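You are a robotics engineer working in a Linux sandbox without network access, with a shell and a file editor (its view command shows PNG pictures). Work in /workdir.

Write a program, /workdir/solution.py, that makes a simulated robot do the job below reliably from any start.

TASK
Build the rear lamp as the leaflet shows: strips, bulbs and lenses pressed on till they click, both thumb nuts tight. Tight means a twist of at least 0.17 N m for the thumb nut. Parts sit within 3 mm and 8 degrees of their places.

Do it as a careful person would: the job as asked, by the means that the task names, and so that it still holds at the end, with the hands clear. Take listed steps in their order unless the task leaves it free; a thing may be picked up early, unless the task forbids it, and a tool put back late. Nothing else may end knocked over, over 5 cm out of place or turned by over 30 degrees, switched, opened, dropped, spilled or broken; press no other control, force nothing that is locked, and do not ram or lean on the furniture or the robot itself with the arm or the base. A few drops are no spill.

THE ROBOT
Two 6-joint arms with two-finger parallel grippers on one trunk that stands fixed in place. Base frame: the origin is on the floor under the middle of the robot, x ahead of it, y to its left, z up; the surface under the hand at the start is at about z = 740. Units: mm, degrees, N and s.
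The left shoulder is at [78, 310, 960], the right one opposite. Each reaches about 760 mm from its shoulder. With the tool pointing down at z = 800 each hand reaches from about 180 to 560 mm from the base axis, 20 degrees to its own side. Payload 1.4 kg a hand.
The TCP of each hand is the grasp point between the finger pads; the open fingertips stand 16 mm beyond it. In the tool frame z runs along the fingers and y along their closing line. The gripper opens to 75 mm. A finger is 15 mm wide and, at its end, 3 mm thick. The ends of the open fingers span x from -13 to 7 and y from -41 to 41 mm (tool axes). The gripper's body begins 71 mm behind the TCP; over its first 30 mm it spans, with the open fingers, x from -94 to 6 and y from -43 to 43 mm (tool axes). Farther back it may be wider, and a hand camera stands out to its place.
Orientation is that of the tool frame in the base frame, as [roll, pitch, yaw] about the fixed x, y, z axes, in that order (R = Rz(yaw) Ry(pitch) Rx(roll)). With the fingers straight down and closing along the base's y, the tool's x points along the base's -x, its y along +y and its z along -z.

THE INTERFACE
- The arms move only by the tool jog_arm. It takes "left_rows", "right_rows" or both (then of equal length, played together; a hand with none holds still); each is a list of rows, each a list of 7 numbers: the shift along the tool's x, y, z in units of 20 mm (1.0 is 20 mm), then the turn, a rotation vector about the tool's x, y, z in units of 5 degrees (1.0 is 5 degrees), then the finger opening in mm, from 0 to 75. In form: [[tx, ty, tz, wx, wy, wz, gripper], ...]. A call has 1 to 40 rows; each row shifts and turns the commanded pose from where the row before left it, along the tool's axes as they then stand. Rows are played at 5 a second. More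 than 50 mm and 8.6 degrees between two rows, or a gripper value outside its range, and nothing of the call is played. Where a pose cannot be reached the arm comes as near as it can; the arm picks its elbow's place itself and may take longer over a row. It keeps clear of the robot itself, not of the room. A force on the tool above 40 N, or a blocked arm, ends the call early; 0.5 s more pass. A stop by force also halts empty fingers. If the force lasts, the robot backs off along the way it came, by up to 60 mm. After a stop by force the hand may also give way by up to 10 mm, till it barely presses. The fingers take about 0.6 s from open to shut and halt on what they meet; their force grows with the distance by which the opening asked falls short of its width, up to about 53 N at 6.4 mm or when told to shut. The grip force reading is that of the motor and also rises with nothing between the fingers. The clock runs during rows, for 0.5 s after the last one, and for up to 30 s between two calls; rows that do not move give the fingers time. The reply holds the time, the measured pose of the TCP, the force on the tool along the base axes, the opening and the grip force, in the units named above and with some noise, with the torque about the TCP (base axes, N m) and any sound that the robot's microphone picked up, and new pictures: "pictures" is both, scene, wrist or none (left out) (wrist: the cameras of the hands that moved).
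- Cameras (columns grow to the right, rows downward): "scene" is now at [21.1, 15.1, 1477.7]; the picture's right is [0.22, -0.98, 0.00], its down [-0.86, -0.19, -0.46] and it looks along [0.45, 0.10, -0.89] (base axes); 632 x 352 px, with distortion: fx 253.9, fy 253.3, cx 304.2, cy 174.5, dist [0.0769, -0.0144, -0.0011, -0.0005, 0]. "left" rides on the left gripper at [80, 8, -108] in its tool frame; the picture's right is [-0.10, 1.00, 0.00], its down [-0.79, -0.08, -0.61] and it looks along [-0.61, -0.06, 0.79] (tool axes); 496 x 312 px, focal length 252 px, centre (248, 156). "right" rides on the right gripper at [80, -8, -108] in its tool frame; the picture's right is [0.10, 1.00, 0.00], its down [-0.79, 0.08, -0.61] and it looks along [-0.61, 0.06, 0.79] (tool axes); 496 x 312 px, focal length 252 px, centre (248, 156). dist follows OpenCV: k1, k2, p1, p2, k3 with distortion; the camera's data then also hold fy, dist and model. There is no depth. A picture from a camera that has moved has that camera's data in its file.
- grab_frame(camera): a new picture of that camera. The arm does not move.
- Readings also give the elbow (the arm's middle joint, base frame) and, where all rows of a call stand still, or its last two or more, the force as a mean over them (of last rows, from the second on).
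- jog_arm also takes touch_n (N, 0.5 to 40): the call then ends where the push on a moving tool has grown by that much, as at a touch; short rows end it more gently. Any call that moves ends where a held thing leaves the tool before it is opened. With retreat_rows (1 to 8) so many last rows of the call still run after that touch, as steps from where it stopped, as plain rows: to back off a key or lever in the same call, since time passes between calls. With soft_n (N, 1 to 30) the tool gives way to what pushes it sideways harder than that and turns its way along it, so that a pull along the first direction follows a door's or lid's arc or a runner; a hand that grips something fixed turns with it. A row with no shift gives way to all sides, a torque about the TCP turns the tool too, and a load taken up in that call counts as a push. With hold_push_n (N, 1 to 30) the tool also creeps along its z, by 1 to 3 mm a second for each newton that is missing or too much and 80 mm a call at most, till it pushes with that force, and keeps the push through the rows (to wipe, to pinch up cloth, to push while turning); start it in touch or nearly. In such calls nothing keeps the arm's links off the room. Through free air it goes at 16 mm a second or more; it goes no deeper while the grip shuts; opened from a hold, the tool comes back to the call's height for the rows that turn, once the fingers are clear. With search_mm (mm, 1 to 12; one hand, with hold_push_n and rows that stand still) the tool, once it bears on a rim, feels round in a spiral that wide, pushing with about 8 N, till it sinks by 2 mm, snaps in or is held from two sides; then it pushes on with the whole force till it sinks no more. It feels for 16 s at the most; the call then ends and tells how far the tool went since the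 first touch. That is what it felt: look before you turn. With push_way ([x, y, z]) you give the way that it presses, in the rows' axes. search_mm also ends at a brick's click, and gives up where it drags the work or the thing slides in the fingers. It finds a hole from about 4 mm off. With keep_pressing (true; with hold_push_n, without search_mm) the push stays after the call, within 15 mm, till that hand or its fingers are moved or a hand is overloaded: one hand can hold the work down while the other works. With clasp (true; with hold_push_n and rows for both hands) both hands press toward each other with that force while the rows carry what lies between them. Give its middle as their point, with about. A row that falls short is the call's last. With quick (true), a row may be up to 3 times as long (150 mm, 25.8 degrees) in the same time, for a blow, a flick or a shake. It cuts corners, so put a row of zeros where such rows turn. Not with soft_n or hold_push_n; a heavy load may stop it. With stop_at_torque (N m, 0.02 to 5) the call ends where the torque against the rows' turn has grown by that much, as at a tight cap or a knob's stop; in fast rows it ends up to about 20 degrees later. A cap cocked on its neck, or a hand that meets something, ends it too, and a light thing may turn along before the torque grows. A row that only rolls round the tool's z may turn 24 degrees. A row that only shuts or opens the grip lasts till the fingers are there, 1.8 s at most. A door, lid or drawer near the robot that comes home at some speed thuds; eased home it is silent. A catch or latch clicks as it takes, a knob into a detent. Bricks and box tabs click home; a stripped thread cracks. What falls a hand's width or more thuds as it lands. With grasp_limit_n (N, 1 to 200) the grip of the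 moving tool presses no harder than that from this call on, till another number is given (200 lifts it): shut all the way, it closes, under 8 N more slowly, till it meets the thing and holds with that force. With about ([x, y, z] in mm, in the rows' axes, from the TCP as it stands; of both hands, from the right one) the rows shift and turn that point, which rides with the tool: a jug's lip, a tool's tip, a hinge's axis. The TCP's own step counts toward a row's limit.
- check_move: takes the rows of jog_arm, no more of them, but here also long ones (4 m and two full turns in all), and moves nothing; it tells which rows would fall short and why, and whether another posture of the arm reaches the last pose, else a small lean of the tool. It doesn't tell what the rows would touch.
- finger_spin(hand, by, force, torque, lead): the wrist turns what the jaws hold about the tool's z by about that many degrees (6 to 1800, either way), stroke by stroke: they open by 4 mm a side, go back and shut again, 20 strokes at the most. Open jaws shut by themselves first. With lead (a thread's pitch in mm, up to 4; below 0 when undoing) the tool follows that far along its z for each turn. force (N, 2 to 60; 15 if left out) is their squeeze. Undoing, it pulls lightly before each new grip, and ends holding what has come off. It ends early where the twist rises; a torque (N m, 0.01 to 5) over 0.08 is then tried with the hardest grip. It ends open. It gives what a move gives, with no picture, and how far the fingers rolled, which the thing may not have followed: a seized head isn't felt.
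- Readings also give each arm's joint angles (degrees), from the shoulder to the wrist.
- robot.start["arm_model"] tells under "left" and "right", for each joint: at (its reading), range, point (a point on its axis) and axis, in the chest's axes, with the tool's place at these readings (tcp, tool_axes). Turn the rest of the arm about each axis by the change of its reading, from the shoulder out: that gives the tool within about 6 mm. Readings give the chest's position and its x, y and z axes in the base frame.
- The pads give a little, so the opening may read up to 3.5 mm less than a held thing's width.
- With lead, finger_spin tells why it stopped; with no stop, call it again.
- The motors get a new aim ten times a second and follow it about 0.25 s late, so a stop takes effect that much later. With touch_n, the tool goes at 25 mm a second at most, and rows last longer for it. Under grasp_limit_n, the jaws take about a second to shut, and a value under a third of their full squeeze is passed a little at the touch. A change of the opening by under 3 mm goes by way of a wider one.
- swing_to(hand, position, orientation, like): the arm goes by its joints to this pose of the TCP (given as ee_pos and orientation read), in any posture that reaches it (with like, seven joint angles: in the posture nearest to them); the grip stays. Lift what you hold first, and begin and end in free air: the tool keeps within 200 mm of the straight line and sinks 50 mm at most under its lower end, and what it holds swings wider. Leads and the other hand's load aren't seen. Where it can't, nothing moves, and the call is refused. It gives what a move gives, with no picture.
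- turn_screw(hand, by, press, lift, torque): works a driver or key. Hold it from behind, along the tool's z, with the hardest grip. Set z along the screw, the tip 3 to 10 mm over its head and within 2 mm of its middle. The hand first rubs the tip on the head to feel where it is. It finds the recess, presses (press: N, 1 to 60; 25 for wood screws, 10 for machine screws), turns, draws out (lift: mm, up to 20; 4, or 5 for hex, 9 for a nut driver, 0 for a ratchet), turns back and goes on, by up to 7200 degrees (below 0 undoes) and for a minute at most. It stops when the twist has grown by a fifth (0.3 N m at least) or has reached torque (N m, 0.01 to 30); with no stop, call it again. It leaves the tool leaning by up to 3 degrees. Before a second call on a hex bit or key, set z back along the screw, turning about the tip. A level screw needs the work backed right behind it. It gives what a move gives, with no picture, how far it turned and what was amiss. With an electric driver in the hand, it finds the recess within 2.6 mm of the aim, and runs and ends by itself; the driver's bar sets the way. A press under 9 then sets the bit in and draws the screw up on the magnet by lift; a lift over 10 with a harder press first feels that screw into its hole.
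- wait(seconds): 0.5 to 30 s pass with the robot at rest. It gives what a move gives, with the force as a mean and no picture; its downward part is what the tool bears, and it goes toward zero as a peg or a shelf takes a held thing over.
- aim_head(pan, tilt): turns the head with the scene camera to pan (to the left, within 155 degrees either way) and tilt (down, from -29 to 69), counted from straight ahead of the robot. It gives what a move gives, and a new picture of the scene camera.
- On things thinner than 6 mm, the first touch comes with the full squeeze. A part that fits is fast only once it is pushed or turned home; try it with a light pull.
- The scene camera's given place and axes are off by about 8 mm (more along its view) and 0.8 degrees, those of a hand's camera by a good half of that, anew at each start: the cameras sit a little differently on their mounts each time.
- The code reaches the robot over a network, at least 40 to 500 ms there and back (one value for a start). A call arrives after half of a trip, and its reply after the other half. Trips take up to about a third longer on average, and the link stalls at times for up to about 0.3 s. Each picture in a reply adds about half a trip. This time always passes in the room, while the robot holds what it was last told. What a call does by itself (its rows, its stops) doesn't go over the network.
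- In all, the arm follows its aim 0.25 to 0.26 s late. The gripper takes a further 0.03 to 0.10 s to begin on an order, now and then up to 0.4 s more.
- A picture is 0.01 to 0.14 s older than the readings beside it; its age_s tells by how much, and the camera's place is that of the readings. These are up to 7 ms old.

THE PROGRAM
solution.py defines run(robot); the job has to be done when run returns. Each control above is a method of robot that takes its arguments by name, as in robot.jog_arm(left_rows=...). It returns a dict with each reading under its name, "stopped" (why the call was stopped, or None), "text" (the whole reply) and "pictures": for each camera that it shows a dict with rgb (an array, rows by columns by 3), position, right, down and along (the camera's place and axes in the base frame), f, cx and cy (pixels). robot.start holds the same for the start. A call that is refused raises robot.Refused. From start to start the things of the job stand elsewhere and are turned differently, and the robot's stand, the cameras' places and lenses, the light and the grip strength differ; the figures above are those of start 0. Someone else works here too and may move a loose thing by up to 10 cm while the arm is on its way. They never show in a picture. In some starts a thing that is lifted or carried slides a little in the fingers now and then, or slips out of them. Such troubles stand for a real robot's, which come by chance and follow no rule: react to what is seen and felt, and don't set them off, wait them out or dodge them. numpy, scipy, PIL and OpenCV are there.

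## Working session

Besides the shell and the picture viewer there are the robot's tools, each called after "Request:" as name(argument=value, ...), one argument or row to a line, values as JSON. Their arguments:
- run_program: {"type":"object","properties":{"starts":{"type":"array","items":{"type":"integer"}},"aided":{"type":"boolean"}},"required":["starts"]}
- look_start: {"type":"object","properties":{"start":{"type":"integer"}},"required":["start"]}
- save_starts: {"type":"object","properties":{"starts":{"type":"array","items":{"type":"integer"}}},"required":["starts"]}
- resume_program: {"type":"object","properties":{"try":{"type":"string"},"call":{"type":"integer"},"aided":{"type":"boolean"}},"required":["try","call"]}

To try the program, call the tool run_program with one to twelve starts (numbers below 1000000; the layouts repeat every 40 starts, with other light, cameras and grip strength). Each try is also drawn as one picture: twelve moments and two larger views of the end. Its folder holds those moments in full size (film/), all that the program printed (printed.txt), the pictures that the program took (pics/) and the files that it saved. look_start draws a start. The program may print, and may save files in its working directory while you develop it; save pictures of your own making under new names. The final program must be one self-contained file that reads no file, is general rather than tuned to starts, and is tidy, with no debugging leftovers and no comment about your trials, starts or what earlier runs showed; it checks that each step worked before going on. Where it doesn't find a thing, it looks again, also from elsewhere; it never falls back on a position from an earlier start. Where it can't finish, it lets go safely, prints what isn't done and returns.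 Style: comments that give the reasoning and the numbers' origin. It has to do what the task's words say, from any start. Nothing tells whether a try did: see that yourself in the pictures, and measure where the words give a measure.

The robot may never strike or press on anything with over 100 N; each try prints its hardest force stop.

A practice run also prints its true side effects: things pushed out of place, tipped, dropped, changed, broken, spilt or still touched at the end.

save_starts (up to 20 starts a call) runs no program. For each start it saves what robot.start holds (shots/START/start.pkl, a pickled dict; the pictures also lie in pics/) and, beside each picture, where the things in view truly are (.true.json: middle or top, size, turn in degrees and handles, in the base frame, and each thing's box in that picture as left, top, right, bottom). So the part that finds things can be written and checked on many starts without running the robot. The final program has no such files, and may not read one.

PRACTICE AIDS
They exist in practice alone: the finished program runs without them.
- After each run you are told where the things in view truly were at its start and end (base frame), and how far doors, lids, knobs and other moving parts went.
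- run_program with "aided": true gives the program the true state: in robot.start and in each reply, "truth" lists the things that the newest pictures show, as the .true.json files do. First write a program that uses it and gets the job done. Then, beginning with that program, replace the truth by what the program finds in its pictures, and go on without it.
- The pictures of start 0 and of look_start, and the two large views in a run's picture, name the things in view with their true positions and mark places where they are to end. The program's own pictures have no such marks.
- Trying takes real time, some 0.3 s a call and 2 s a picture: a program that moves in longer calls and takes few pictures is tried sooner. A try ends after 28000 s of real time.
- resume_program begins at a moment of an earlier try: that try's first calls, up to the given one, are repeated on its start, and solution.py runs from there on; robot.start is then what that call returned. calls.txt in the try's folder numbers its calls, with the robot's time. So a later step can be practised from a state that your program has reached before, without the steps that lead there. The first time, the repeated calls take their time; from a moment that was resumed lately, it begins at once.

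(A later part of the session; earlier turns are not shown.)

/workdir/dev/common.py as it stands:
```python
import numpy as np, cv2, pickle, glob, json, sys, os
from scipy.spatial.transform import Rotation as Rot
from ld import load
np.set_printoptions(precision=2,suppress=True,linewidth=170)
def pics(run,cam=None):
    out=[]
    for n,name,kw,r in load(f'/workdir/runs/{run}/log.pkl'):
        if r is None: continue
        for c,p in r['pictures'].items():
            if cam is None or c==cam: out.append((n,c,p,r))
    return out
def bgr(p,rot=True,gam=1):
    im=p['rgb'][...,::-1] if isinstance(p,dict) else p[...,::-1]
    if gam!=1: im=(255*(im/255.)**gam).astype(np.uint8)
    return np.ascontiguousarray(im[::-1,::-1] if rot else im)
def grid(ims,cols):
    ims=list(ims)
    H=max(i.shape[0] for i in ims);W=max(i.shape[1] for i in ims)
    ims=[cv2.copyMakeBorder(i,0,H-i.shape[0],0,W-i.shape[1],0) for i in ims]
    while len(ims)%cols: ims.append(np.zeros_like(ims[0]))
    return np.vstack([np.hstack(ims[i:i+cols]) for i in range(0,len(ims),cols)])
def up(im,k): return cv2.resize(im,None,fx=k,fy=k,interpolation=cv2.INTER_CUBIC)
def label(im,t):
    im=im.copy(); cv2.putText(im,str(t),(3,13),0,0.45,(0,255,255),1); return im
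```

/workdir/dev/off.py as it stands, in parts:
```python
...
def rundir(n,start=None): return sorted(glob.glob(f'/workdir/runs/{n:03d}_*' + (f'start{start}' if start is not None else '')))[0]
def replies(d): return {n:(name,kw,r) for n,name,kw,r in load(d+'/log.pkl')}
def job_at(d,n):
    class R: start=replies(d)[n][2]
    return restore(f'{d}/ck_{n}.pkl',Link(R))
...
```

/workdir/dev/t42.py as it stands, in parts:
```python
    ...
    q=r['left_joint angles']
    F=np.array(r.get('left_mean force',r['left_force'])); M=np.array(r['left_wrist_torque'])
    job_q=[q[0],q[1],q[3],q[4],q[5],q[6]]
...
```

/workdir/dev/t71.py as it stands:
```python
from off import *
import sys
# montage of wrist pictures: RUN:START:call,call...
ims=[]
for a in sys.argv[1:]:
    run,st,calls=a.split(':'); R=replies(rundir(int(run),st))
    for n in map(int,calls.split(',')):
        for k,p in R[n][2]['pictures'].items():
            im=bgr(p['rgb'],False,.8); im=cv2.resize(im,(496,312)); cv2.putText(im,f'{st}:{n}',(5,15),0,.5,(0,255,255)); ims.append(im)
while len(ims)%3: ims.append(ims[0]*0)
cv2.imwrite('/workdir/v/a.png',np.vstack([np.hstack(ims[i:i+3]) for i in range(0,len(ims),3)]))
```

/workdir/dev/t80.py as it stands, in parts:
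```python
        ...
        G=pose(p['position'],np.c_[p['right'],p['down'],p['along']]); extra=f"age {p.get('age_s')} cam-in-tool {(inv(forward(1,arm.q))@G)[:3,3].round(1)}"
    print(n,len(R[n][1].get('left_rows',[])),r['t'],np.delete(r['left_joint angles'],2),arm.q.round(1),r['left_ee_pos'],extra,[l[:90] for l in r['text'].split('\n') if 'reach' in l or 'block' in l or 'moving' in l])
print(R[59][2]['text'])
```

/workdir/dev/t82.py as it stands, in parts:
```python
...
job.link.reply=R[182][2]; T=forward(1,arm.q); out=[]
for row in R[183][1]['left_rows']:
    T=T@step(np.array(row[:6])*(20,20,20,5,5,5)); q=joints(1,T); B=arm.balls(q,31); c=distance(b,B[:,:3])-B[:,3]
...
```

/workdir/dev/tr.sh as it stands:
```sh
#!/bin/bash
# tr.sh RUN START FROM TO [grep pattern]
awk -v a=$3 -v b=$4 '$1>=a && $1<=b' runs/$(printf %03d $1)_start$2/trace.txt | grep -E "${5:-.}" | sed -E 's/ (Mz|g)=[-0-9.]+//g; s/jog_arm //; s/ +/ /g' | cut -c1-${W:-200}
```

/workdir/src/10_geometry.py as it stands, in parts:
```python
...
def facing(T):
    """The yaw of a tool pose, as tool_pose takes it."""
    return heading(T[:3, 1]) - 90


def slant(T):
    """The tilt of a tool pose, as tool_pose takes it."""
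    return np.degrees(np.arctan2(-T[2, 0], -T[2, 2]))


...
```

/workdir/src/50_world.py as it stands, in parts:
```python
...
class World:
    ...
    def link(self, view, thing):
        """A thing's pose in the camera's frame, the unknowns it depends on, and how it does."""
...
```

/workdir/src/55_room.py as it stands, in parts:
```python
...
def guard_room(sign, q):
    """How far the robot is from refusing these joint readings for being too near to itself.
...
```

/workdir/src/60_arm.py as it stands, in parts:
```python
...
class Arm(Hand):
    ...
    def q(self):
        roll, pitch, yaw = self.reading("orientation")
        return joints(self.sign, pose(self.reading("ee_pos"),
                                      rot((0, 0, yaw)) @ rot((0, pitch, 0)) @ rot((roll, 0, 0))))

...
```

Request:
run_program(
  starts=[259,276,273,257,267,243,245,248,249,250],
  aided=true,
)

```text
start 259: the program ran to its end; ended at 198 s after 72 calls; force stops 0; side effects: none; picture: runs/044_start259/film.png
truly, at the start (base frame, mm): lamp housing middle [485.0, 100.0, 764.0], turned -90.0 degrees; reflector cup middle [782.0, 305.0, 747.0], turned -43.0 degrees; reflector cup middle [614.0, 266.0, 747.0], turned 167.0 degrees; reflector cup middle [619.0, -385.0, 747.0], turned -72.0 degrees; reflector cup middle [556.0, -156.0, 747.0], turned 39.0 degrees; bezel middle [311.0, 131.0, 744.0], turned -96.0 degrees; orange bulb middle [294.0, -192.0, 757.0], turned -117.0 degrees; orange lens middle [615.0, 126.0, 760.0], turned -131.0 degrees; red bulb middle [262.0, 153.0, 757.0], turned 156.0 degrees; red lens middle [658.0, 555.0, 760.0], turned -72.0 degrees; white bulb middle [668.0, -204.0, 757.0], turned 175.0 degrees; clear lens middle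 [540.0, 474.0, 760.0], turned -45.0 degrees; red bulb middle [628.0, -26.0, 757.0], turned -48.0 degrees; red lens middle [311.0, 370.0, 760.0], turned 172.0 degrees; thumb nut middle [397.0, -2.0, 747.0], turned 176.0 degrees; reflex strip middle [317.0, 531.0, 747.0], turned 90.0 degrees
truly, at the end (base frame, mm): lamp housing middle [485.0, 100.0, 764.0], turned -90.0 degrees; reflector cup middle [731.0, 322.0, 763.0], turned -94.0 degrees; reflector cup middle [392.0, 423.0, 747.0], turned -178.0 degrees; reflector cup middle [619.0, -385.0, 747.0], turned -72.0 degrees; reflector cup middle [556.0, -156.0, 747.0], turned 39.0 degrees; bezel middle [311.0, 131.0, 744.0], turned -96.0 degrees; orange bulb middle [294.0, -192.0, 757.0], turned -117.0 degrees; orange lens middle [615.0, 126.0, 760.0], turned -131.0 degrees; red bulb middle [262.0, 153.0, 757.0], turned 156.0 degrees; red lens middle [658.0, 555.0, 760.0], turned -72.0 degrees; white bulb middle [668.0, -204.0, 757.0], turned 175.0 degrees; clear lens middle [540.0, 474.0, 760.0], turned -45.0 degrees; red bulb middle [628.0, -26.0, 757.0], turned -48.0 degrees; red lens middle [311.0, 370.0, 760.0], turned 172.0 degrees; thumb nut middle [397.0, -2.0, 747.0], turned 176.0 degrees; reflex strip middle [317.0, 531.0, 747.0], turned 90.0 degrees
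layout 19 0.7174726859558738
cup 720.8579990675465
the cup isn't where it was; trying again
got cup

start 276: the program ran to its end; ended at 220 s after 94 calls; force stops 0; side effects: none; picture: runs/044_start276/film.png
truly, at the start (base frame, mm): lamp housing middle [461.0, 247.0, 764.0], turned -92.0 degrees; reflector cup middle [622.0, 398.0, 747.0], turned -156.0 degrees; reflector cup middle [524.0, 530.0, 747.0], turned -31.0 degrees; reflector cup middle [382.0, -197.0, 747.0], turned -108.0 degrees; reflector cup middle [575.0, 92.0, 747.0], turned -42.0 degrees; bezel middle [315.0, 269.0, 744.0], turned -82.0 degrees; orange bulb middle [400.0, -7.0, 757.0], turned 178.0 degrees; orange lens middle [701.0, 676.0, 760.0], turned -73.0 degrees; red bulb middle [622.0, -160.0, 757.0], turned 82.0 degrees; red lens middle [331.0, 716.0, 760.0], turned 154.0 degrees; white bulb middle [543.0, 23.0, 757.0], turned -172.0 degrees; clear lens middle [308.0, 582.0, 760.0], turned -94.0 degrees; red bulb middle [284.0, 26.0, 757.0], turned -88.0 degrees; red lens middle [629.0, 251.0, 760.0], turned -162.0 degrees; thumb nut middle [339.0, -44.0, 747.0], turned -15.0 degrees; reflex strip middle [379.0, 512.0, 747.0], turned 170.0 degrees
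truly, at the end (base frame, mm): lamp housing middle [461.0, 247.0, 764.0], turned -92.0 degrees; reflector cup middle [622.0, 398.0, 747.0], turned -156.0 degrees; reflector cup middle [524.0, 530.0, 747.0], turned -31.0 degrees; reflector cup middle [382.0, -197.0, 747.0], turned -108.0 degrees; reflector cup middle [575.0, 92.0, 747.0], turned -42.0 degrees; bezel middle [315.0, 269.0, 744.0], turned -82.0 degrees; orange bulb middle [400.0, -7.0, 757.0], turned 178.0 degrees; orange lens middle [360.0, 450.0, 760.0], turned -81.0 degrees; red bulb middle [622.0, -160.0, 757.0], turned 82.0 degrees; red lens middle [331.0, 716.0, 760.0], turned 154.0 degrees; white bulb middle [543.0, 23.0, 757.0], turned -172.0 degrees; clear lens middle [308.0, 582.0, 760.0], turned -94.0 degrees; red bulb middle [284.0, 26.0, 757.0], turned -88.0 degrees; red lens middle [629.0, 251.0, 760.0], turned -162.0 degrees; thumb nut middle [339.0, -44.0, 747.0], turned -15.0 degrees; reflex strip middle [379.0, 512.0, 747.0], turned 170.0 degrees
layout 36 4.473741771466259
orange lens 748.5324222098344
the orange lens isn't where it was; trying again
got orange lens

start 273: the program ran to its end; ended at 206 s after 87 calls; force stops 0; side effects: none; picture: runs/044_start273/film.png
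truly, at the start (base frame, mm): lamp housing middle [431.0, 276.0, 764.0], turned -89.0 degrees; reflector cup middle [581.0, 562.0, 747.0], turned 81.0 degrees; reflector cup middle [458.0, 561.0, 747.0], turned -131.0 degrees; reflector cup middle [513.0, -16.0, 747.0], turned -104.0 degrees; reflector cup middle [356.0, -130.0, 747.0], turned -16.0 degrees; bezel middle [301.0, 284.0, 744.0], turned -88.0 degrees; orange bulb middle [220.0, 232.0, 757.0], turned -135.0 degrees; orange lens middle [571.0, 305.0, 760.0], turned -2.0 degrees; red bulb middle [573.0, 219.0, 757.0], turned -160.0 degrees; red lens middle [423.0, 666.0, 760.0], turned 51.0 degrees; white bulb middle [332.0, 216.0, 757.0], turned -140.0 degrees; clear lens middle [333.0, 524.0, 760.0], turned -94.0 degrees; red bulb middle [564.0, -88.0, 757.0], turned 5.0 degrees; red lens middle [324.0, 664.0, 760.0], turned 114.0 degrees; thumb nut middle [727.0, 54.0, 747.0], turned 175.0 degrees; reflex strip middle [260.0, 547.0, 747.0], turned -74.0 degrees
truly, at the end (base frame, mm): lamp housing middle [426.0, 277.0, 764.0], turned -91.0 degrees; reflector cup middle [581.0, 562.0, 747.0], turned 81.0 degrees; reflector cup middle [458.0, 561.0, 747.0], turned -131.0 degrees; reflector cup middle [513.0, -16.0, 747.0], turned -104.0 degrees; reflector cup middle [356.0, -130.0, 747.0], turned -16.0 degrees; bezel middle [301.0, 284.0, 744.0], turned -88.0 degrees; orange bulb middle [220.0, 232.0, 757.0], turned -135.0 degrees; orange lens middle [571.0, 305.0, 760.0], turned -2.0 degrees; red bulb middle [573.0, 219.0, 757.0], turned -160.0 degrees; red lens middle [423.0, 666.0, 760.0], turned 51.0 degrees; white bulb middle [332.0, 216.0, 757.0], turned -140.0 degrees; clear lens middle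 [333.0, 524.0, 760.0], turned -94.0 degrees; red bulb middle [564.0, -88.0, 757.0], turned 5.0 degrees; red lens middle [324.0, 664.0, 760.0], turned 114.0 degrees; thumb nut middle [343.0, 46.0, 747.0], turned 149.0 degrees; reflex strip middle [260.0, 547.0, 747.0], turned -74.0 degrees
layout 33 5.5496587663623265
nut 705.4796067710406
got nut

start 257: the program ran to its end; ended at 257 s after 110 calls; force stops 0; side effects: none; picture: runs/044_start257/film.png
truly, at the start (base frame, mm): lamp housing middle [381.0, 243.0, 764.0], turned -88.0 degrees; reflector cup middle [262.0, 557.0, 747.0], turned -178.0 degrees; reflector cup middle [540.0, 636.0, 747.0], turned -120.0 degrees; reflector cup middle [344.0, -229.0, 747.0], turned -16.0 degrees; reflector cup middle [267.0, -173.0, 747.0], turned 122.0 degrees; bezel middle [240.0, 250.0, 744.0], turned -90.0 degrees; orange lens middle [509.0, 488.0, 760.0], turned -110.0 degrees; red bulb middle [552.0, 211.0, 757.0], turned 142.0 degrees; white bulb middle [283.0, 284.0, 757.0], turned -149.0 degrees; clear lens middle [532.0, 339.0, 760.0], turned 119.0 degrees; red bulb middle [562.0, 85.0, 757.0], turned 47.0 degrees; red lens middle [358.0, 686.0, 760.0], turned -52.0 degrees; thumb nut middle [499.0, 215.0, 747.0], turned -9.0 degrees; reflex strip middle [346.0, 555.0, 747.0], turned -45.0 degrees; thumb nut middle [212.0, 32.0, 747.0], turned -130.0 degrees; reflex strip middle [195.0, -145.0, 747.0], turned 72.0 degrees
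truly, at the end (base frame, mm): lamp housing middle [381.0, 243.0, 764.0], turned -88.0 degrees; reflector cup middle [262.0, 557.0, 747.0], turned -178.0 degrees; reflector cup middle [540.0, 636.0, 747.0], turned -120.0 degrees; reflector cup middle [344.0, -229.0, 747.0], turned -16.0 degrees; reflector cup middle [267.0, -173.0, 747.0], turned 122.0 degrees; bezel middle [240.0, 250.0, 744.0], turned -90.0 degrees; orange bulb middle [183.0, 186.0, 757.0], turned 154.0 degrees; orange lens middle [509.0, 488.0, 760.0], turned -110.0 degrees; red bulb middle [552.0, 211.0, 757.0], turned 142.0 degrees; red lens middle [207.0, 668.0, 760.0], turned 7.0 degrees; white bulb middle [283.0, 284.0, 757.0], turned -149.0 degrees; clear lens middle [532.0, 339.0, 760.0], turned 119.0 degrees; red bulb middle [562.0, 85.0, 757.0], turned 47.0 degrees; red lens middle [358.0, 686.0, 760.0], turned -52.0 degrees; thumb nut middle [499.0, 215.0, 747.0], turned -9.0 degrees; reflex strip middle [337.0, 342.0, 771.0], turned 91.0 degrees
layout 17 2.1736260103199694
strips on

start 267: the program ran to its end; ended at 253 s after 74 calls; force stops 0; side effects: none; picture: runs/044_start267/film.png
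truly, at the start (base frame, mm): lamp housing middle [385.0, 150.0, 764.0], turned -90.0 degrees; reflector cup middle [434.0, 439.0, 747.0], turned -161.0 degrees; reflector cup middle [516.0, 409.0, 747.0], turned -10.0 degrees; reflector cup middle [482.0, -110.0, 747.0], turned 162.0 degrees; reflector cup middle [292.0, -172.0, 747.0], turned -178.0 degrees; bezel middle [200.0, 154.0, 744.0], turned -87.0 degrees; orange bulb middle [282.0, -246.0, 757.0], turned 41.0 degrees; orange lens middle [310.0, 414.0, 760.0], turned 29.0 degrees; red bulb middle [286.0, 68.0, 757.0], turned 97.0 degrees; red lens middle [507.0, 283.0, 760.0], turned -95.0 degrees; white bulb middle [499.0, 25.0, 757.0], turned -31.0 degrees; clear lens middle [216.0, 435.0, 760.0], turned 32.0 degrees; red bulb middle [225.0, -290.0, 757.0], turned -143.0 degrees; red lens middle [359.0, 583.0, 760.0], turned 173.0 degrees; thumb nut middle [578.0, -292.0, 747.0], turned 166.0 degrees; reflex strip middle [222.0, 586.0, 747.0], turned 149.0 degrees
truly, at the end (base frame, mm): lamp housing middle [385.0, 150.0, 764.0], turned -90.0 degrees; reflector cup middle [434.0, 439.0, 747.0], turned -161.0 degrees; reflector cup middle [516.0, 409.0, 747.0], turned -10.0 degrees; reflector cup middle [482.0, -110.0, 747.0], turned 162.0 degrees; reflector cup middle [292.0, -172.0, 747.0], turned -178.0 degrees; bezel middle [200.0, 154.0, 744.0], turned -87.0 degrees; orange bulb middle [282.0, -246.0, 757.0], turned 41.0 degrees; orange lens middle [310.0, 414.0, 760.0], turned 29.0 degrees; red bulb middle [286.0, 68.0, 757.0], turned 97.0 degrees; red lens middle [507.0, 283.0, 760.0], turned -95.0 degrees; white bulb middle [499.0, 25.0, 757.0], turned -31.0 degrees; clear lens middle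 [216.0, 435.0, 760.0], turned 32.0 degrees; red bulb middle [225.0, -290.0, 757.0], turned -143.0 degrees; red lens middle [359.0, 583.0, 760.0], turned 173.0 degrees; thumb nut middle [578.0, -292.0, 747.0], turned 166.0 degrees; reflex strip middle [222.0, 586.0, 747.0], turned 149.0 degrees
layout 27 1.0458005484627946
bezel 202.15873725988268
the fingers don't get to the bezel; trying again
the fingers don't get to the bezel; trying again
the fingers don't get to the bezel; trying again
the fingers don't get to the bezel; trying again
the fingers don't get to the bezel; trying again
GAVE UP the fingers don't get to the bezel

start 243: the program ran to its end; ended at 277 s after 138 calls; force stops 5, the hardest at 72 N; side effects: none; picture: runs/044_start243/film.png
truly, at the start (base frame, mm): lamp housing middle [529.0, 199.0, 764.0], turned 91.0 degrees; reflector cup middle [521.0, 516.0, 747.0], turned -104.0 degrees; reflector cup middle [613.0, 483.0, 747.0], turned -121.0 degrees; reflector cup middle [418.0, -96.0, 747.0], turned -7.0 degrees; reflector cup middle [359.0, -317.0, 747.0], turned 109.0 degrees; bezel middle [315.0, 179.0, 744.0], turned -86.0 degrees; orange bulb middle [627.0, -239.0, 757.0], turned -173.0 degrees; orange lens middle [399.0, 468.0, 760.0], turned 59.0 degrees; red bulb middle [460.0, -30.0, 757.0], turned -178.0 degrees; red lens middle [401.0, 634.0, 760.0], turned 93.0 degrees; white bulb middle [397.0, 97.0, 757.0], turned 38.0 degrees; clear lens middle [412.0, 313.0, 760.0], turned 82.0 degrees; red bulb middle [417.0, 23.0, 757.0], turned 177.0 degrees; red lens middle [609.0, 598.0, 760.0], turned 48.0 degrees; thumb nut middle [517.0, -54.0, 747.0], turned 107.0 degrees; reflex strip middle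 [300.0, 455.0, 747.0], turned -108.0 degrees
truly, at the end (base frame, mm): lamp housing middle [530.0, 198.0, 764.0], turned 91.0 degrees; reflector cup middle [521.0, 516.0, 747.0], turned -104.0 degrees; reflector cup middle [613.0, 483.0, 747.0], turned -121.0 degrees; reflector cup middle [418.0, -96.0, 747.0], turned -7.0 degrees; reflector cup middle [359.0, -317.0, 747.0], turned 109.0 degrees; bezel middle [304.0, 181.0, 744.0], turned -83.0 degrees; orange bulb middle [627.0, -239.0, 757.0], turned -173.0 degrees; orange lens middle [399.0, 468.0, 760.0], turned 59.0 degrees; red bulb middle [460.0, -30.0, 757.0], turned -178.0 degrees; red lens middle [401.0, 634.0, 760.0], turned 93.0 degrees; white bulb middle [397.0, 97.0, 757.0], turned 38.0 degrees; clear lens middle [412.0, 313.0, 760.0], turned 82.0 degrees; red bulb middle [417.0, 23.0, 757.0], turned 177.0 degrees; red lens middle [609.0, 598.0, 760.0], turned 48.0 degrees; thumb nut middle [517.0, -54.0, 747.0], turned 107.0 degrees; reflex strip middle [569.0, 299.0, 771.0], turned -89.0 degrees
layout 3 2.0557423901030116
the left arm was stopped on its way; trying again
the left arm was stopped on its way; trying again
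strips on

start 245: the program ran to its end; ended at 117 s after 41 calls; force stops 0; side effects: none; picture: runs/044_start245/film.png
truly, at the start (base frame, mm): lamp housing middle [365.0, 282.0, 764.0], turned -95.0 degrees; reflector cup middle [502.0, 470.0, 747.0], turned -5.0 degrees; reflector cup middle [492.0, 546.0, 747.0], turned -21.0 degrees; reflector cup middle [251.0, -131.0, 747.0], turned 127.0 degrees; reflector cup middle [470.0, -150.0, 747.0], turned -121.0 degrees; bezel middle [223.0, 297.0, 744.0], turned -95.0 degrees; orange bulb middle [553.0, 231.0, 757.0], turned 63.0 degrees; orange lens middle [394.0, 595.0, 760.0], turned 167.0 degrees; red bulb middle [544.0, 368.0, 757.0], turned -79.0 degrees; red lens middle [227.0, 538.0, 760.0], turned -4.0 degrees; white bulb middle [449.0, -19.0, 757.0], turned -135.0 degrees; clear lens middle [480.0, 709.0, 760.0], turned 129.0 degrees; red bulb middle [360.0, -143.0, 757.0], turned 180.0 degrees; red lens middle [279.0, 666.0, 760.0], turned 8.0 degrees; thumb nut middle [592.0, 97.0, 747.0], turned 165.0 degrees; reflex strip middle [267.0, 775.0, 747.0], turned 42.0 degrees
truly, at the end (base frame, mm): lamp housing middle [365.0, 282.0, 764.0], turned -95.0 degrees; reflector cup middle [502.0, 470.0, 747.0], turned -5.0 degrees; reflector cup middle [492.0, 546.0, 747.0], turned -21.0 degrees; reflector cup middle [251.0, -131.0, 747.0], turned 127.0 degrees; reflector cup middle [470.0, -150.0, 747.0], turned -121.0 degrees; bezel middle [223.0, 297.0, 744.0], turned -95.0 degrees; orange bulb middle [553.0, 231.0, 757.0], turned 63.0 degrees; orange lens middle [394.0, 595.0, 760.0], turned 167.0 degrees; red bulb middle [544.0, 368.0, 757.0], turned -79.0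 degrees; red lens middle [227.0, 538.0, 760.0], turned -4.0 degrees; white bulb middle [449.0, -19.0, 757.0], turned -135.0 degrees; clear lens middle [480.0, 709.0, 760.0], turned 129.0 degrees; red bulb middle [360.0, -143.0, 757.0], turned 180.0 degrees; red lens middle [279.0, 666.0, 760.0], turned 8.0 degrees; thumb nut middle [592.0, 97.0, 747.0], turned 165.0 degrees; reflex strip middle [267.0, 775.0, 747.0], turned 42.0 degrees
layout 5 1.713548901983487
GAVE UP the white bulb isn't where it was

start 248: the program ran to its end; ended at 405 s after 136 calls; force stops 0; side effects: none; picture: runs/044_start248/film.png
truly, at the start (base frame, mm): lamp housing middle [473.0, 116.0, 764.0], turned -93.0 degrees; reflector cup middle [442.0, 597.0, 747.0], turned -8.0 degrees; reflector cup middle [458.0, 404.0, 747.0], turned -145.0 degrees; reflector cup middle [647.0, -324.0, 747.0], turned 57.0 degrees; reflector cup middle [592.0, -184.0, 747.0], turned 67.0 degrees; bezel middle [341.0, 103.0, 744.0], turned -91.0 degrees; orange bulb middle [396.0, -217.0, 757.0], turned 35.0 degrees; orange lens middle [368.0, 389.0, 760.0], turned 160.0 degrees; red bulb middle [608.0, -1.0, 757.0], turned -148.0 degrees; red lens middle [300.0, 562.0, 760.0], turned -42.0 degrees; white bulb middle [539.0, -127.0, 757.0], turned -111.0 degrees; clear lens middle [621.0, 397.0, 760.0], turned -54.0 degrees; red bulb middle [379.0, -387.0, 757.0], turned -92.0 degrees; red lens middle [631.0, 548.0, 760.0], turned -45.0 degrees; thumb nut middle [378.0, -303.0, 747.0], turned 159.0 degrees; reflex strip middle [274.0, 423.0, 747.0], turned -90.0 degrees
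truly, at the end (base frame, mm): lamp housing middle [473.0, 116.0, 764.0], turned -93.0 degrees; reflector cup middle [442.0, 597.0, 747.0], turned -8.0 degrees; reflector cup middle [452.0, 397.0, 747.0], turned -146.0 degrees; reflector cup middle [647.0, -324.0, 747.0], turned 57.0 degrees; reflector cup middle [592.0, -184.0, 747.0], turned 67.0 degrees; bezel middle [341.0, 103.0, 744.0], turned -91.0 degrees; orange bulb middle [396.0, -217.0, 757.0], turned 35.0 degrees; orange lens middle [368.0, 389.0, 760.0], turned 160.0 degrees; red bulb middle [493.0, 152.0, 781.0], turned 89.0 degrees; red lens middle [300.0, 562.0, 760.0], turned -42.0 degrees; white bulb middle [539.0, -127.0, 757.0], turned -111.0 degrees; clear lens middle [621.0, 397.0, 760.0], turned -54.0 degrees; red bulb middle [485.0, 4.0, 781.0], turned -93.0 degrees; red lens middle [631.0, 548.0, 760.0], turned -45.0 degrees; thumb nut middle [378.0, -303.0, 747.0], turned 159.0 degrees; reflex strip middle [274.0, 423.0, 747.0], turned -90.0 degrees
layout 8 4.137986107126925
bulbs on

start 249: the program ran to its end; ended at 237 s after 91 calls; force stops 0; side effects: none; picture: runs/044_start249/film.png
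truly, at the start (base frame, mm): lamp housing middle [415.0, 167.0, 764.0], turned -92.0 degrees; reflector cup middle [505.0, 476.0, 747.0], turned -95.0 degrees; reflector cup middle [565.0, 341.0, 747.0], turned -89.0 degrees; reflector cup middle [572.0, -7.0, 747.0], turned 123.0 degrees; reflector cup middle [291.0, -255.0, 747.0], turned -59.0 degrees; bezel middle [258.0, 180.0, 744.0], turned -91.0 degrees; orange bulb middle [223.0, -138.0, 757.0], turned -163.0 degrees; orange lens middle [632.0, 496.0, 760.0], turned 25.0 degrees; red bulb middle [530.0, 152.0, 757.0], turned 83.0 degrees; red lens middle [284.0, 578.0, 760.0], turned 139.0 degrees; white bulb middle [273.0, -124.0, 757.0], turned -8.0 degrees; clear lens middle [340.0, 422.0, 760.0], turned -79.0 degrees; red bulb middle [221.0, -37.0, 757.0], turned -82.0 degrees; red lens middle [433.0, 529.0, 760.0], turned 171.0 degrees; thumb nut middle [372.0, -241.0, 747.0], turned 152.0 degrees; reflex strip middle [505.0, 606.0, 747.0], turned -77.0 degrees
truly, at the end (base frame, mm): lamp housing middle [415.0, 167.0, 764.0], turned -92.0 degrees; reflector cup middle [505.0, 476.0, 747.0], turned -95.0 degrees; reflector cup middle [565.0, 341.0, 747.0], turned -89.0 degrees; reflector cup middle [572.0, -7.0, 747.0], turned 123.0 degrees; reflector cup middle [291.0, -255.0, 747.0], turned -59.0 degrees; bezel middle [258.0, 180.0, 744.0], turned -91.0 degrees; orange bulb middle [438.0, 277.0, 781.0], turned 90.0 degrees; orange lens middle [632.0, 496.0, 760.0], turned 25.0 degrees; red bulb middle [530.0, 152.0, 757.0], turned 83.0 degrees; red lens middle [284.0, 578.0, 760.0], turned 139.0 degrees; white bulb middle [273.0, -124.0, 757.0], turned -8.0 degrees; clear lens middle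 [340.0, 422.0, 760.0], turned -79.0 degrees; red bulb middle [221.0, -37.0, 757.0], turned -82.0 degrees; red lens middle [433.0, 529.0, 760.0], turned 171.0 degrees; thumb nut middle [372.0, -241.0, 747.0], turned 152.0 degrees; reflex strip middle [505.0, 606.0, 747.0], turned -77.0 degrees
layout 9 1.5653484579003156
bulbs on

start 250: the program ran to its end; ended at 174 s after 55 calls; force stops 0; side effects: none; picture: runs/044_start250/film.png
truly, at the start (base frame, mm): lamp housing middle [433.0, 223.0, 764.0], turned -90.0 degrees; reflector cup middle [579.0, 344.0, 747.0], turned -169.0 degrees; reflector cup middle [525.0, 542.0, 747.0], turned -134.0 degrees; reflector cup middle [247.0, -32.0, 747.0], turned -84.0 degrees; reflector cup middle [387.0, -309.0, 747.0], turned 110.0 degrees; bezel middle [274.0, 206.0, 744.0], turned -94.0 degrees; orange bulb middle [545.0, -109.0, 757.0], turned -119.0 degrees; orange lens middle [429.0, 484.0, 760.0], turned -87.0 degrees; red bulb middle [292.0, 254.0, 757.0], turned -83.0 degrees; red lens middle [263.0, 627.0, 760.0], turned -5.0 degrees; white bulb middle [344.0, 203.0, 757.0], turned -77.0 degrees; clear lens middle [305.0, 521.0, 760.0], turned 125.0 degrees; red bulb middle [321.0, 120.0, 757.0], turned -168.0 degrees; red lens middle [391.0, 675.0, 760.0], turned 84.0 degrees; thumb nut middle [539.0, 183.0, 747.0], turned 109.0 degrees; reflex strip middle [501.0, 653.0, 747.0], turned 72.0 degrees
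truly, at the end (base frame, mm): lamp housing middle [433.0, 223.0, 764.0], turned -90.0 degrees; reflector cup middle [579.0, 344.0, 747.0], turned -169.0 degrees; reflector cup middle [525.0, 542.0, 747.0], turned -134.0 degrees; reflector cup middle [247.0, -32.0, 747.0], turned -84.0 degrees; reflector cup middle [387.0, -309.0, 747.0], turned 110.0 degrees; bezel middle [274.0, 206.0, 744.0], turned -94.0 degrees; orange bulb middle [545.0, -109.0, 757.0], turned -119.0 degrees; orange lens middle [429.0, 484.0, 760.0], turned -87.0 degrees; red bulb middle [292.0, 254.0, 757.0], turned -83.0 degrees; red lens middle [263.0, 627.0, 760.0], turned -5.0 degrees; white bulb middle [323.0, 66.0, 749.0], turned -88.0 degrees; clear lens middle [305.0, 521.0, 760.0], turned 125.0 degrees; red bulb middle [321.0, 120.0, 757.0], turned -168.0 degrees; red lens middle [391.0, 675.0, 760.0], turned 84.0 degrees; thumb nut middle [539.0, 183.0, 747.0], turned 109.0 degrees; reflex strip middle [501.0, 653.0, 747.0], turned 72.0 degrees
layout 10 2.678215415000174
the white bulb is out of the hands' reach; trying again
the white bulb is out of the hands' reach; trying again
the white bulb is out of the hands' reach; trying again
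the white bulb is out of the hands' reach; trying again
the white bulb is out of the hands' reach; trying again
GAVE UP the white bulb is out of the hands' reach
```

```bash
cd /workdir; for s in 259 276; do echo == $s; W=130 dev/tr.sh 44 $s 30 99 "plan|rak|TROUBLE|forget|discover|at grip"; done; for s in 248 249 250 245; do echo == $s; W=130 dev/tr.sh 44 $s 30 199 "plan|fallen|ends|TROUBLE|forget|discover|CHECK|pressed|at grip"; done
```

```text
== 259
 31 discover strip [ 389.41 -166.69 739.95] []
 33 discover nut [ 367.25 -331.75 740. ] []
 33 discover orange bulb [ 294.7 -192.3 740.04] []
 33 discover white bulb [ 670.29 -202.23 740.02] []
 35 discover cup [ 621.47 -384.69 740.01] []
 36 plan cup left rake 56.0 [780.82 307.36 739.89] [658.66 351.82 739.89]
 41 raking [-0.44 0.73 0.11 0.05 -0. -0.17] 1.75
 42 raked [ 1.13 -1.2 0.73 0.29 0.11 -0.17] -1.96
 43 plan cup left relay 30.0 [664.69 349.69 739.98]
 44 forget cup [664.69 349.69] 1.0 0.0
 44 TROUBLE the cup isn't where it was
 47 discover white bulb [704.26 331.12 740. ] []
 49 forget white bulb [703.65 333.53] 1.0 1.23
 52 plan cup left direct 20.0 [612.9 270.43 740.01]
 55 at grip [-0.57 0.46 -0.92 -0.21 0.27 -0.11]
== 276
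 31 discover cup [ 384.27 -196.15 740.02] []
 32 discover nut [ 492.94 -246.89 739.99] []
 32 discover red bulb [ 624. -162.67 740. ] []
 33 plan orange lens left rake 71.0 [708.59 673.68 739.97] [586.43 629.22 739.97]
 38 raking [-2.25 2.04 -0.64 -0.34 -0.12 0.06] 2.52
 39 raked [-1.11 -3.84 -0.99 0.5 0.12 0. ] -2.41
 40 plan orange lens left relay 40.0 [591.83 631.71 740.01]
 41 forget orange lens [591.83 631.71] 1.0 0.15
 41 TROUBLE the orange lens isn't where it was
 42 discover orange lens [690.56 667.41 740.02] []
 42 plan orange lens left drag 64.0 [690.56 667.41 740.02] [560.56 667.41 740.02]
 45 at grip [-1.96 1.86 0.89 0.22 0.03 -0.02]
 57 plan orange lens left relay 40.0 [563.86 673.48 739.94]
 61 at grip [-2.27 0.91 -0.33 0.22 -0.65 0.27]
 73 plan orange lens left direct -0.0 [371.03 452.57 740.05]
 76 at grip [ 0.94 -0.4 -0.44 0.01 -0.31 0.16]
== 248
 30 forget white bulb [578.47 -90.99] 0.94 0.0
 30 discover cup [ 590.44 -181.71 740.05] []
 30 discover white bulb [ 538.27 -124.21 740.04] []
 31 discover rack [ 479.45 -222.51 739.97] []
 31 discover nut [ 376.85 -300.48 739.98] []
 31 discover red bulb [ 378.09 -385.24 740. ] []
 32 discover cup [ 645.56 -321.2 739.98] []
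 57 forget red lens [365.84 391.93] 1.0 0.6
 57 discover orange lens [366.75 391.28 740.04] []
 58 CHECKPOINT begun [201s cpu 28 rss 129]
 62 at grip [-1.59 0.8 -0.06 -0.13 -0.29 -0.28]
 69 CHECKPOINT laid [226s cpu 30 rss 129]
 72 fallen red 3 0.84 [346.33 460.33 740. ] -166.64
 75 fallen red 3 0.88 [348.28 462.28 740. ] -174.0
 75 ends [0.9 0.9 0.57] [[-0.1, -0.2, 0.9, -0.1, 0.0, -0.0], [0.0, -1.1, -0.5, -1.1, 0.1, 0.0], [-0.3, -1.7, 2.0, -2.1, 0.2, -0.0]
 75 ends [0.29 0.59 0.29] [[-0.1, -0.2, -9.3, -1.1, 0.0, -0.0], [-0.3, -0.1, -13.0, -1.3, -0.0, 0.0], [0.0, -0.9, -9.2, -3.5, 0.1,
 75 plan red bulb left relay -40.0 [373.13 464.07 748.75]
 79 at grip [ 0.03 0.32 0.16 0.03 -0.03 0.02]
 93 plan red bulb left direct 30.0 [357.48 478.69 739.99]
 96 at grip [ 0.23 -0.48 -0.09 -0.08 0.04 -0.07]
 102 CHECKPOINT red bulb over [304s cpu 40 rss 142]
 109 pressed True True 1.0
 113 CHECKPOINT red bulb on [320s cpu 41 rss 142]
 113 plan red bulb right direct 30.0 [ 378.11 -385.94 740.31]
 117 at grip [ 0.39 0.6 0.07 -0.22 -0.04 -0.03]
 123 CHECKPOINT red bulb over [343s cpu 44 rss 142]
 130 pressed True True 0.98
 134 CHECKPOINT red bulb on [358s cpu 44 rss 142]
== 249
 30 discover nut [376.48 -94.94 740. ] []
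 31 discover strip [527.63 -98.64 739.9 ] []
 32 discover cup [ 290.45 -255.48 740.03] []
 32 discover nut [ 372.27 -241.85 739.98] []
 32 discover orange bulb [ 223.68 -138.2 740.02] []
 32 discover white bulb [ 273.39 -124.25 740. ] []
 33 CHECKPOINT begun [97s cpu 14 rss 131]
 38 at grip [-0.65 0.67 1.28 0.26 -0.19 -0.08]
 45 CHECKPOINT laid [129s cpu 19 rss 131]
 48 fallen orange 3 0.88 [318. -68. 740.] -40.0
 51 fallen orange 3 0.89 [317.45 -68.09 740. ] -38.77
 51 ends [0.96 0.55 0.71] [[-0.1, -0.1, -2.3, 0.6, 0.0, -0.0], [0.0, 2.9, -0.8, 3.3, 0.0, 0.0], [-0.2, -1.0, -1.3, -1.4, 0.3, 0.0]
 51 ends [0.57 0.34 0.27] [[-0.1, 0.9, -13.7, 1.5, 0.1, 0.0], [0.1, -2.0, -5.5, -2.5, 0.0, -0.0], [0.0, 0.8, -7.0, 2.8, 0.1, -0.0]
 51 plan orange bulb right relay 60.0 [296.88 -51.32 748.68]
 53 forget nut [377.17 -93.11] 0.81 0.0
 54 discover nut [ 312.02 -120.87 740.1 ] []
 55 at grip [-0.83 0.01 0.29 0.18 0.18 0.07]
 68 plan orange bulb left direct 30.0 [290.35 -50.87 739.91]
 72 at grip [-0.49 0.28 0.5 -0.38 0.15 -0.22]
 78 CHECKPOINT orange bulb over [246s cpu 33 rss 140]
 85 pressed True True 1.26
 89 CHECKPOINT orange bulb on [260s cpu 33 rss 140]
== 250
 31 discover orange bulb [ 549.56 -106.65 740.01] []
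 32 discover strip [ 331.16 -165.51 739.98] []
 33 discover cup [ 388.15 -307.58 740.06] []
 34 CHECKPOINT begun [100s cpu 15 rss 129]
 37 at grip [-0.26 -0.33 -0.08 -0.04 -0.12 0.03]
 44 CHECKPOINT laid [122s cpu 18 rss 129]
 47 discover white bulb [311.5 76.1 740. ] []
 47 fallen white 3 0.9 [316. 67. 740.] -170.0
 50 forget white bulb [311.5 76.1] 1.0 1.34
 51 fallen white 3 0.91 [315.4 68.2 740. ] 177.0
 51 ends [0.66 0.76 0.76] [[0.1, 1.0, -0.8, 6.0, 0.0, -0.0], [0.1, 0.1, -2.8, 4.0, 0.2, -0.0], [0.1, 2.2, -2.0, 6.6, 0.1, 0.0]]
 51 ends [0.66 0.48 0.62] [[-0.2, 0.8, 7.6, 3.1, -0.1, -0.0], [-0.3, 3.4, -10.0, 1.5, 0.0, 0.0], [-0.1, 2.6, -11.1, 5.8, 0.0, -0.0
 51 TROUBLE the white bulb is out of the hands' reach
 53 TROUBLE the white bulb is out of the hands' reach
 53 TROUBLE the white bulb is out of the hands' reach
 53 TROUBLE the white bulb is out of the hands' reach
 53 TROUBLE the white bulb is out of the hands' reach
 53 TROUBLE the white bulb is out of the hands' reach
== 245
 34 discover cup [ 253.2 -134.7 740. ] []
 35 CHECKPOINT begun [105s cpu 15 rss 130]
 37 forget white bulb [448.69 -19.76] 1.0 0.46
```

```bash
cd /workdir; W=250 dev/tr.sh 44 267 30 50 "plan|^ *[0-9]+ jog|TROUBLE|at grip"; echo; W=200 dev/tr.sh 44 243 25 140 "plan|stopped|TROUBLE|pressed|CHECK|heard|force"
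```

```text
 30 r 13 t=96.8 p=[294.1, 21.4, 870.8] F=[-0.3, -0.9, -1.4] o=15.0
 31 r 6 t=99.2 p=[370.4, -50.7, 880.2] F=[1.7, 1.1, -0.5] o=15.0
 32 r 15 t=103.8 p=[363.2, -173.5, 928.2] F=[-0.5, -0.3, 0.7] o=15.0
 33 r 5 t=106.6 p=[383.7, -254.1, 928.6] F=[0.3, -0.5, -0.2] o=15.0
 34 r 24 t=112.9 p=[387.0, -254.2, 869.6] F=[1.5, -0.7, 1.0] o=15.0
 35 r 13 t=117.1 p=[297.3, -268.7, 929.1] F=[0.8, 0.7, 0.3] o=15.0
 36 r 8 t=120.4 p=[542.0, -234.2, 930.9] F=[-3.6, -0.6, -1.4] o=15.0
 37 r 8 t=123.5 p=[545.4, -234.0, 927.8] F=[-5.0, -0.7, -1.5] o=15.0
 38 r 10 t=127.1 p=[365.6, -173.9, 928.1] F=[1.6, 1.3, 0.2] o=15.0
 39 r 7 t=130.2 p=[363.2, -174.0, 929.2] F=[-0.5, -0.6, -1.0] o=15.0
 39 plan bezel right drag 0.0 [200.16 154.32 740.08] [222.74 26.3 740.08]
 40 r 9 t=144.1 p=[215.6, 55.1, 818.1] F=[0.8, 1.8, 0.7] o=74.9
 41 r 4 t=145.4 p=[215.1, 54.2, 814.9] F=[-0.6, -0.4, 1.0] o=74.9 right hand out of reach, approached as far as the arm can: row 1 (row 1: the arm would meet the robot's body; short by 11.0 mm and 0.0 degrees)
 42 r 10 t=146.7 p=[215.1, 54.2, 814.9] F=[0.4, -0.8, 0.3] o=74.9 right hand out of reach, approached as far as the arm can: row 1 (row 1: the arm would meet the robot's body; short by 7.0 mm and 0.0 degrees)
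 42 at grip [-14.82 2.4 -54.19 0.38 0.3 -0.4 ]
 42 TROUBLE the fingers don't get to the bezel
 43 r 3 t=148.1 p=[215.1, 54.1, 814.8] F=[-0.01, 0.02, 0.77] o=74.9
 44 r 5 t=150.0 p=[215.9, 54.0, 862.8] F=[-1.4, -1.2, -0.4] o=74.9
 44 plan bezel right drag 0.0 [200.25 154.03 740.43] [222.82 26.01 740.43]
 45 r 2 t=159.1 p=[214.0, 54.3, 822.3] F=[-1.4, 0.0, 1.6] o=74.9
 46 r 4 t=160.5 p=[214.1, 53.6, 817.1] F=[0.6, -0.4, 1.2] o=74.9 right hand out of reach, approached as far as the arm can: row 1 (row 1: the arm would meet the robot's body; short by 10.0 mm and 0.0 degrees)
 47 r 10 t=161.8 p=[214.0, 53.6, 817.1] F=[0.3, -0.6, 0.2] o=74.9 right hand out of reach, approached as far as the arm can: row 1 (row 1: the arm would meet the robot's body; short by 7.0 mm and 0.0 degrees)
 47 at grip [-13.61 2.47 -56.36 0.26 -0.48 0.23]
 47 TROUBLE the fingers don't get to the bezel
 48 r 3 t=163.2 p=[214.0, 53.5, 817.0] F=[-0.15, 0.01, 0.99] o=74.9
 49 r 5 t=165.1 p=[214.4, 53.1, 863.5] F=[-0.6, -1.3, -1.4] o=74.9
 49 plan bezel right drag 0.0 [200.32 153.89 740.47] [222.9 25.86 740.47]
 50 r 2 t=173.9 p=[215.4, 59.9, 825.1] F=[0.5, 0.4, 1.3] o=74.9

 32 CHECKPOINT begun [87s cpu 13 rss 129]
 32 plan strip right relay -0.0 [ 556.09 -171.25 740. ]
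 47 plan strip left direct 40.0 [265.87 -0.37 740.04]
 60 CHECKPOINT strip over [151s cpu 17 rss 129]
 63 pressed False False 19.19
 67 pressed False False 18.7
 71 l 18 t=165.3 p=[586.0, 97.2, 809.3] F=[-3.46, 3.83, 31.27] o=22.9 stopped in row 18 (left hand): the force on the tool passed its limit at 43 N (the readings are from after the stop); the commande
 72 pressed False False 39.55
 76 l 12 t=173.6 p=[600.1, 98.5, 841.9] F=[-3.16, 6.21, 31.9] o=22.6 stopped in row 12 (left hand): the force on the tool passed its limit at 43 N (the readings are from after the stop); the commanded
 77 pressed False False 83.42
 81 pressed False False 28.4
 83 l 5 t=186.7 p=[619.2, 91.9, 864.1] F=[0.7, 1.7, 11.0] o=22.9 stopped in row 4 (left hand): the force on the tool passed its limit at 44 N (the readings are from after the stop); the commanded pose
 85 l 4 t=188.6 p=[643.2, 81.8, 923.0] F=[2.0, 0.1, 6.6] o=22.9 stopped in row 1 (left hand): the force on the tool passed its limit at 43 N (the readings are from after the stop); the commanded pose 
 86 TROUBLE the left arm was stopped on its way
 87 l 19 t=191.9 p=[634.2, 84.0, 874.4] F=[-158.0, 21.5, 16.3] o=22.9 stopped in row 2 (left hand): the force on the tool passed its limit at 72 N (the readings are from after the stop); the commanded
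 88 wait l 0 {'seconds': 0.6} t=192.7 p=[610.6, 87.4, 826.3] F=[-181.43, 22.09, 4.11] o=22.9 stopped (left hand): the arm was blocked (hand on something outside); the commanded pose is now the measure
 88 TROUBLE the left arm was stopped on its way
 95 plan strip left direct 47.0 [417.32 215.96 740.04]
 106 CHECKPOINT strip over [266s cpu 20 rss 129]
 112 l 5 t=233.5 p=[579.3, 105.9, 784.2] F=[-0.1, 0.54, 3.55] o=22.6 heard: snap
 112 pressed True True 0.96
 116 CHECKPOINT strip on [280s cpu 20 rss 129]
 116 plan strip left direct -0.0 [297.73 459.2 740.02]
 124 CHECKPOINT strip over [299s cpu 22 rss 129]
 130 l 5 t=264.9 p=[569.8, 294.2, 785.2] F=[1.37, 1.03, 6.54] o=22.9 heard: snap
 130 pressed True True 0.89
 134 CHECKPOINT strip on [312s cpu 22 rss 129]
```

```bash
cd /workdir/dev; cat > t86.py <<'E'
from off import *
d=rundir(44,243); R=replies(d)
for n in [*range(56,72),*range(103,113),*range(122,131)]:
    name,kw,r=R[n]; print(n,len(kw.get('left_rows',[])),np.array(r['left_ee_pos']),np.array(r['left_joint angles'])[[0,1,3,4,5,6]].round(),np.array(r.get('left_mean force',r['left_force'])).round())
d=rundir(44,267); R=replies(d); job=job_at(d,39)
for n in (40,41,42,45,46,50,51):
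    job.link.reply=R[n][2]; a=job.arms[1]; print(n,a.q.round(),facing(a.pose).round(),slant(a.pose).round(),guard_room(-1,a.q).round(1))
E
python t86.py; python t71.py 44:259:37,38,39,40,44,47
```

```text
56 17 [572.3 109.4 824.5] [ 13.  69.  35.  67.  50. -74.] [ 4. -0. -0.]
57 3 [564.5 112.3 864.6] [ 13.  63.  38.  70.  50. -75.] [ 6. -1. -0.]
58 3 [549.5 118.1 912.8] [ 12.  58.  36.  77.  50. -75.] [ 4. -1.  0.]
59 4 [573.4 110.1 831.3] [ 13.  68.  37.  66.  50. -75.] [2. 0. 1.]
60 5 [580.1 107.9 794.5] [ 12.  75.  29.  67.  50. -75.] [ 7. -1. -1.]
61 1 [576.3 107.7 787.3] [ 13.  83.  16.  75.  50. -74.] [-1. -0.  2.]
62 7 [572.8 108.8 778.6] [ 12.  83.  18.  75.  50. -75.] [ 2. -0. -2.]
63 6 [581.6 105.  788.7] [ 12.  83.  17.  73.  48. -75.] [-1.  2. 12.]
64 2 [577.5 104.9 783.1] [ 12.  82.  18.  73.  47. -75.] [ 4.  0. -2.]
65 4 [582.8  99.6 786.3] [ 12.  82.  20.  70.  45. -75.] [ 2.  1. 12.]
66 1 [581.1 100.4 793.2] [ 13.  82.  18.  73.  47. -75.] [-3.  2.  9.]
67 13 [578.2 107.4 788.6] [ 12.  82.  18.  74.  49. -75.] [-3.  1. 13.]
68 2 [579.9 106.  800.8] [ 12.  81.  16.  75.  48. -75.] [-2.  2. 20.]
69 2 [576.8 106.  807.2] [ 12.  82.  14.  77.  46. -74.] [-2.  3. 21.]
70 1 [578.4 104.2 805.8] [ 12.  81.  16.  76.  45. -74.] [-1.  8. 24.]
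71 18 [586.   97.2 809.3] [ 13.  81.  16.  74.  46. -75.] [-3.  4. 31.]
103 14 [581.7 109.4 830.1] [ 11.  66.  42.  59.  44. -75.] [ 2. -1. -0.]
104 3 [575.8 110.4 864. ] [ 11.  64.  39.  66.  45. -75.] [ 3. -0. -1.]
105 3 [581.  106.7 829.3] [ 11.  67.  41.  61.  45. -75.] [-2.  0.  0.]
106 5 [581.5 106.6 798.1] [ 11.  68.  44.  55.  45. -75.] [-0.  1.  0.]
107 1 [580.8 106.7 795.3] [ 11.  68.  46.  54.  44. -75.] [ 5. -0.  0.]
108 5 [579.7 106.7 792. ] [ 11.  68.  46.  54.  44. -75.] [-3.  1.  0.]
109 5 [579.6 107.2 789.7] [ 11.  68.  47.  53.  44. -75.] [-1.  0.  1.]
110 5 [579.9 107.  787.8] [ 11.  69.  46.  53.  44. -75.] [-1.  1.  1.]
111 5 [579.5 106.1 784.9] [ 11.  69.  47.  53.  44. -75.] [2. 0. 2.]
112 5 [579.3 105.9 784.2] [ 11.  69.  47.  52.  44. -75.] [-0.  1.  4.]
122 2 [301.8 438.9 799. ] [-36.  27. 116.  42.  89.  34.] [-0.  0. -1.]
123 15 [567.8 300.7 830.1] [-5. 64. 42. 74. 89. 85.] [3. 0. 0.]
124 5 [563.4 295.7 793.7] [-5. 64. 49. 67. 89. 84.] [-1.  0.  1.]
125 1 [568.4 293.5 795.6] [-5. 66. 44. 70. 88. 84.] [-6. -0.  0.]
126 5 [569.7 294.  793.7] [-5. 67. 44. 70. 88. 84.] [-2. -0.  0.]
127 5 [569.6 293.5 791.7] [-5. 67. 44. 69. 88. 84.] [-1.  0.  0.]
128 5 [569.4 294.  789.3] [-5. 67. 45. 68. 88. 84.] [2. 1. 3.]
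129 5 [570.2 294.  786.3] [-5. 67. 45. 68. 88. 84.] [-4.  0.  3.]
130 5 [569.8 294.2 785.2] [-5. 67. 45. 68. 88. 84.] [1. 1. 7.]
40 [65. 43. 82. 56. 90. 11.] 53.0 -0.0 2.1
41 [65. 44. 83. 55. 90. 11.] 53.0 -0.0 1.8
42 [65. 44. 83. 55. 90. 11.] 53.0 -0.0 1.8
45 [65. 42. 83. 55. 90. 11.] 53.0 1.0 1.3
46 [65. 42. 84. 54. 90. 11.] 53.0 1.0 1.3
50 [65. 44. 80. 57. 90. 11.] 53.0 0.0 2.1
51 [65. 44. 82. 55. 90. 11.] 53.0 0.0 1.9
```

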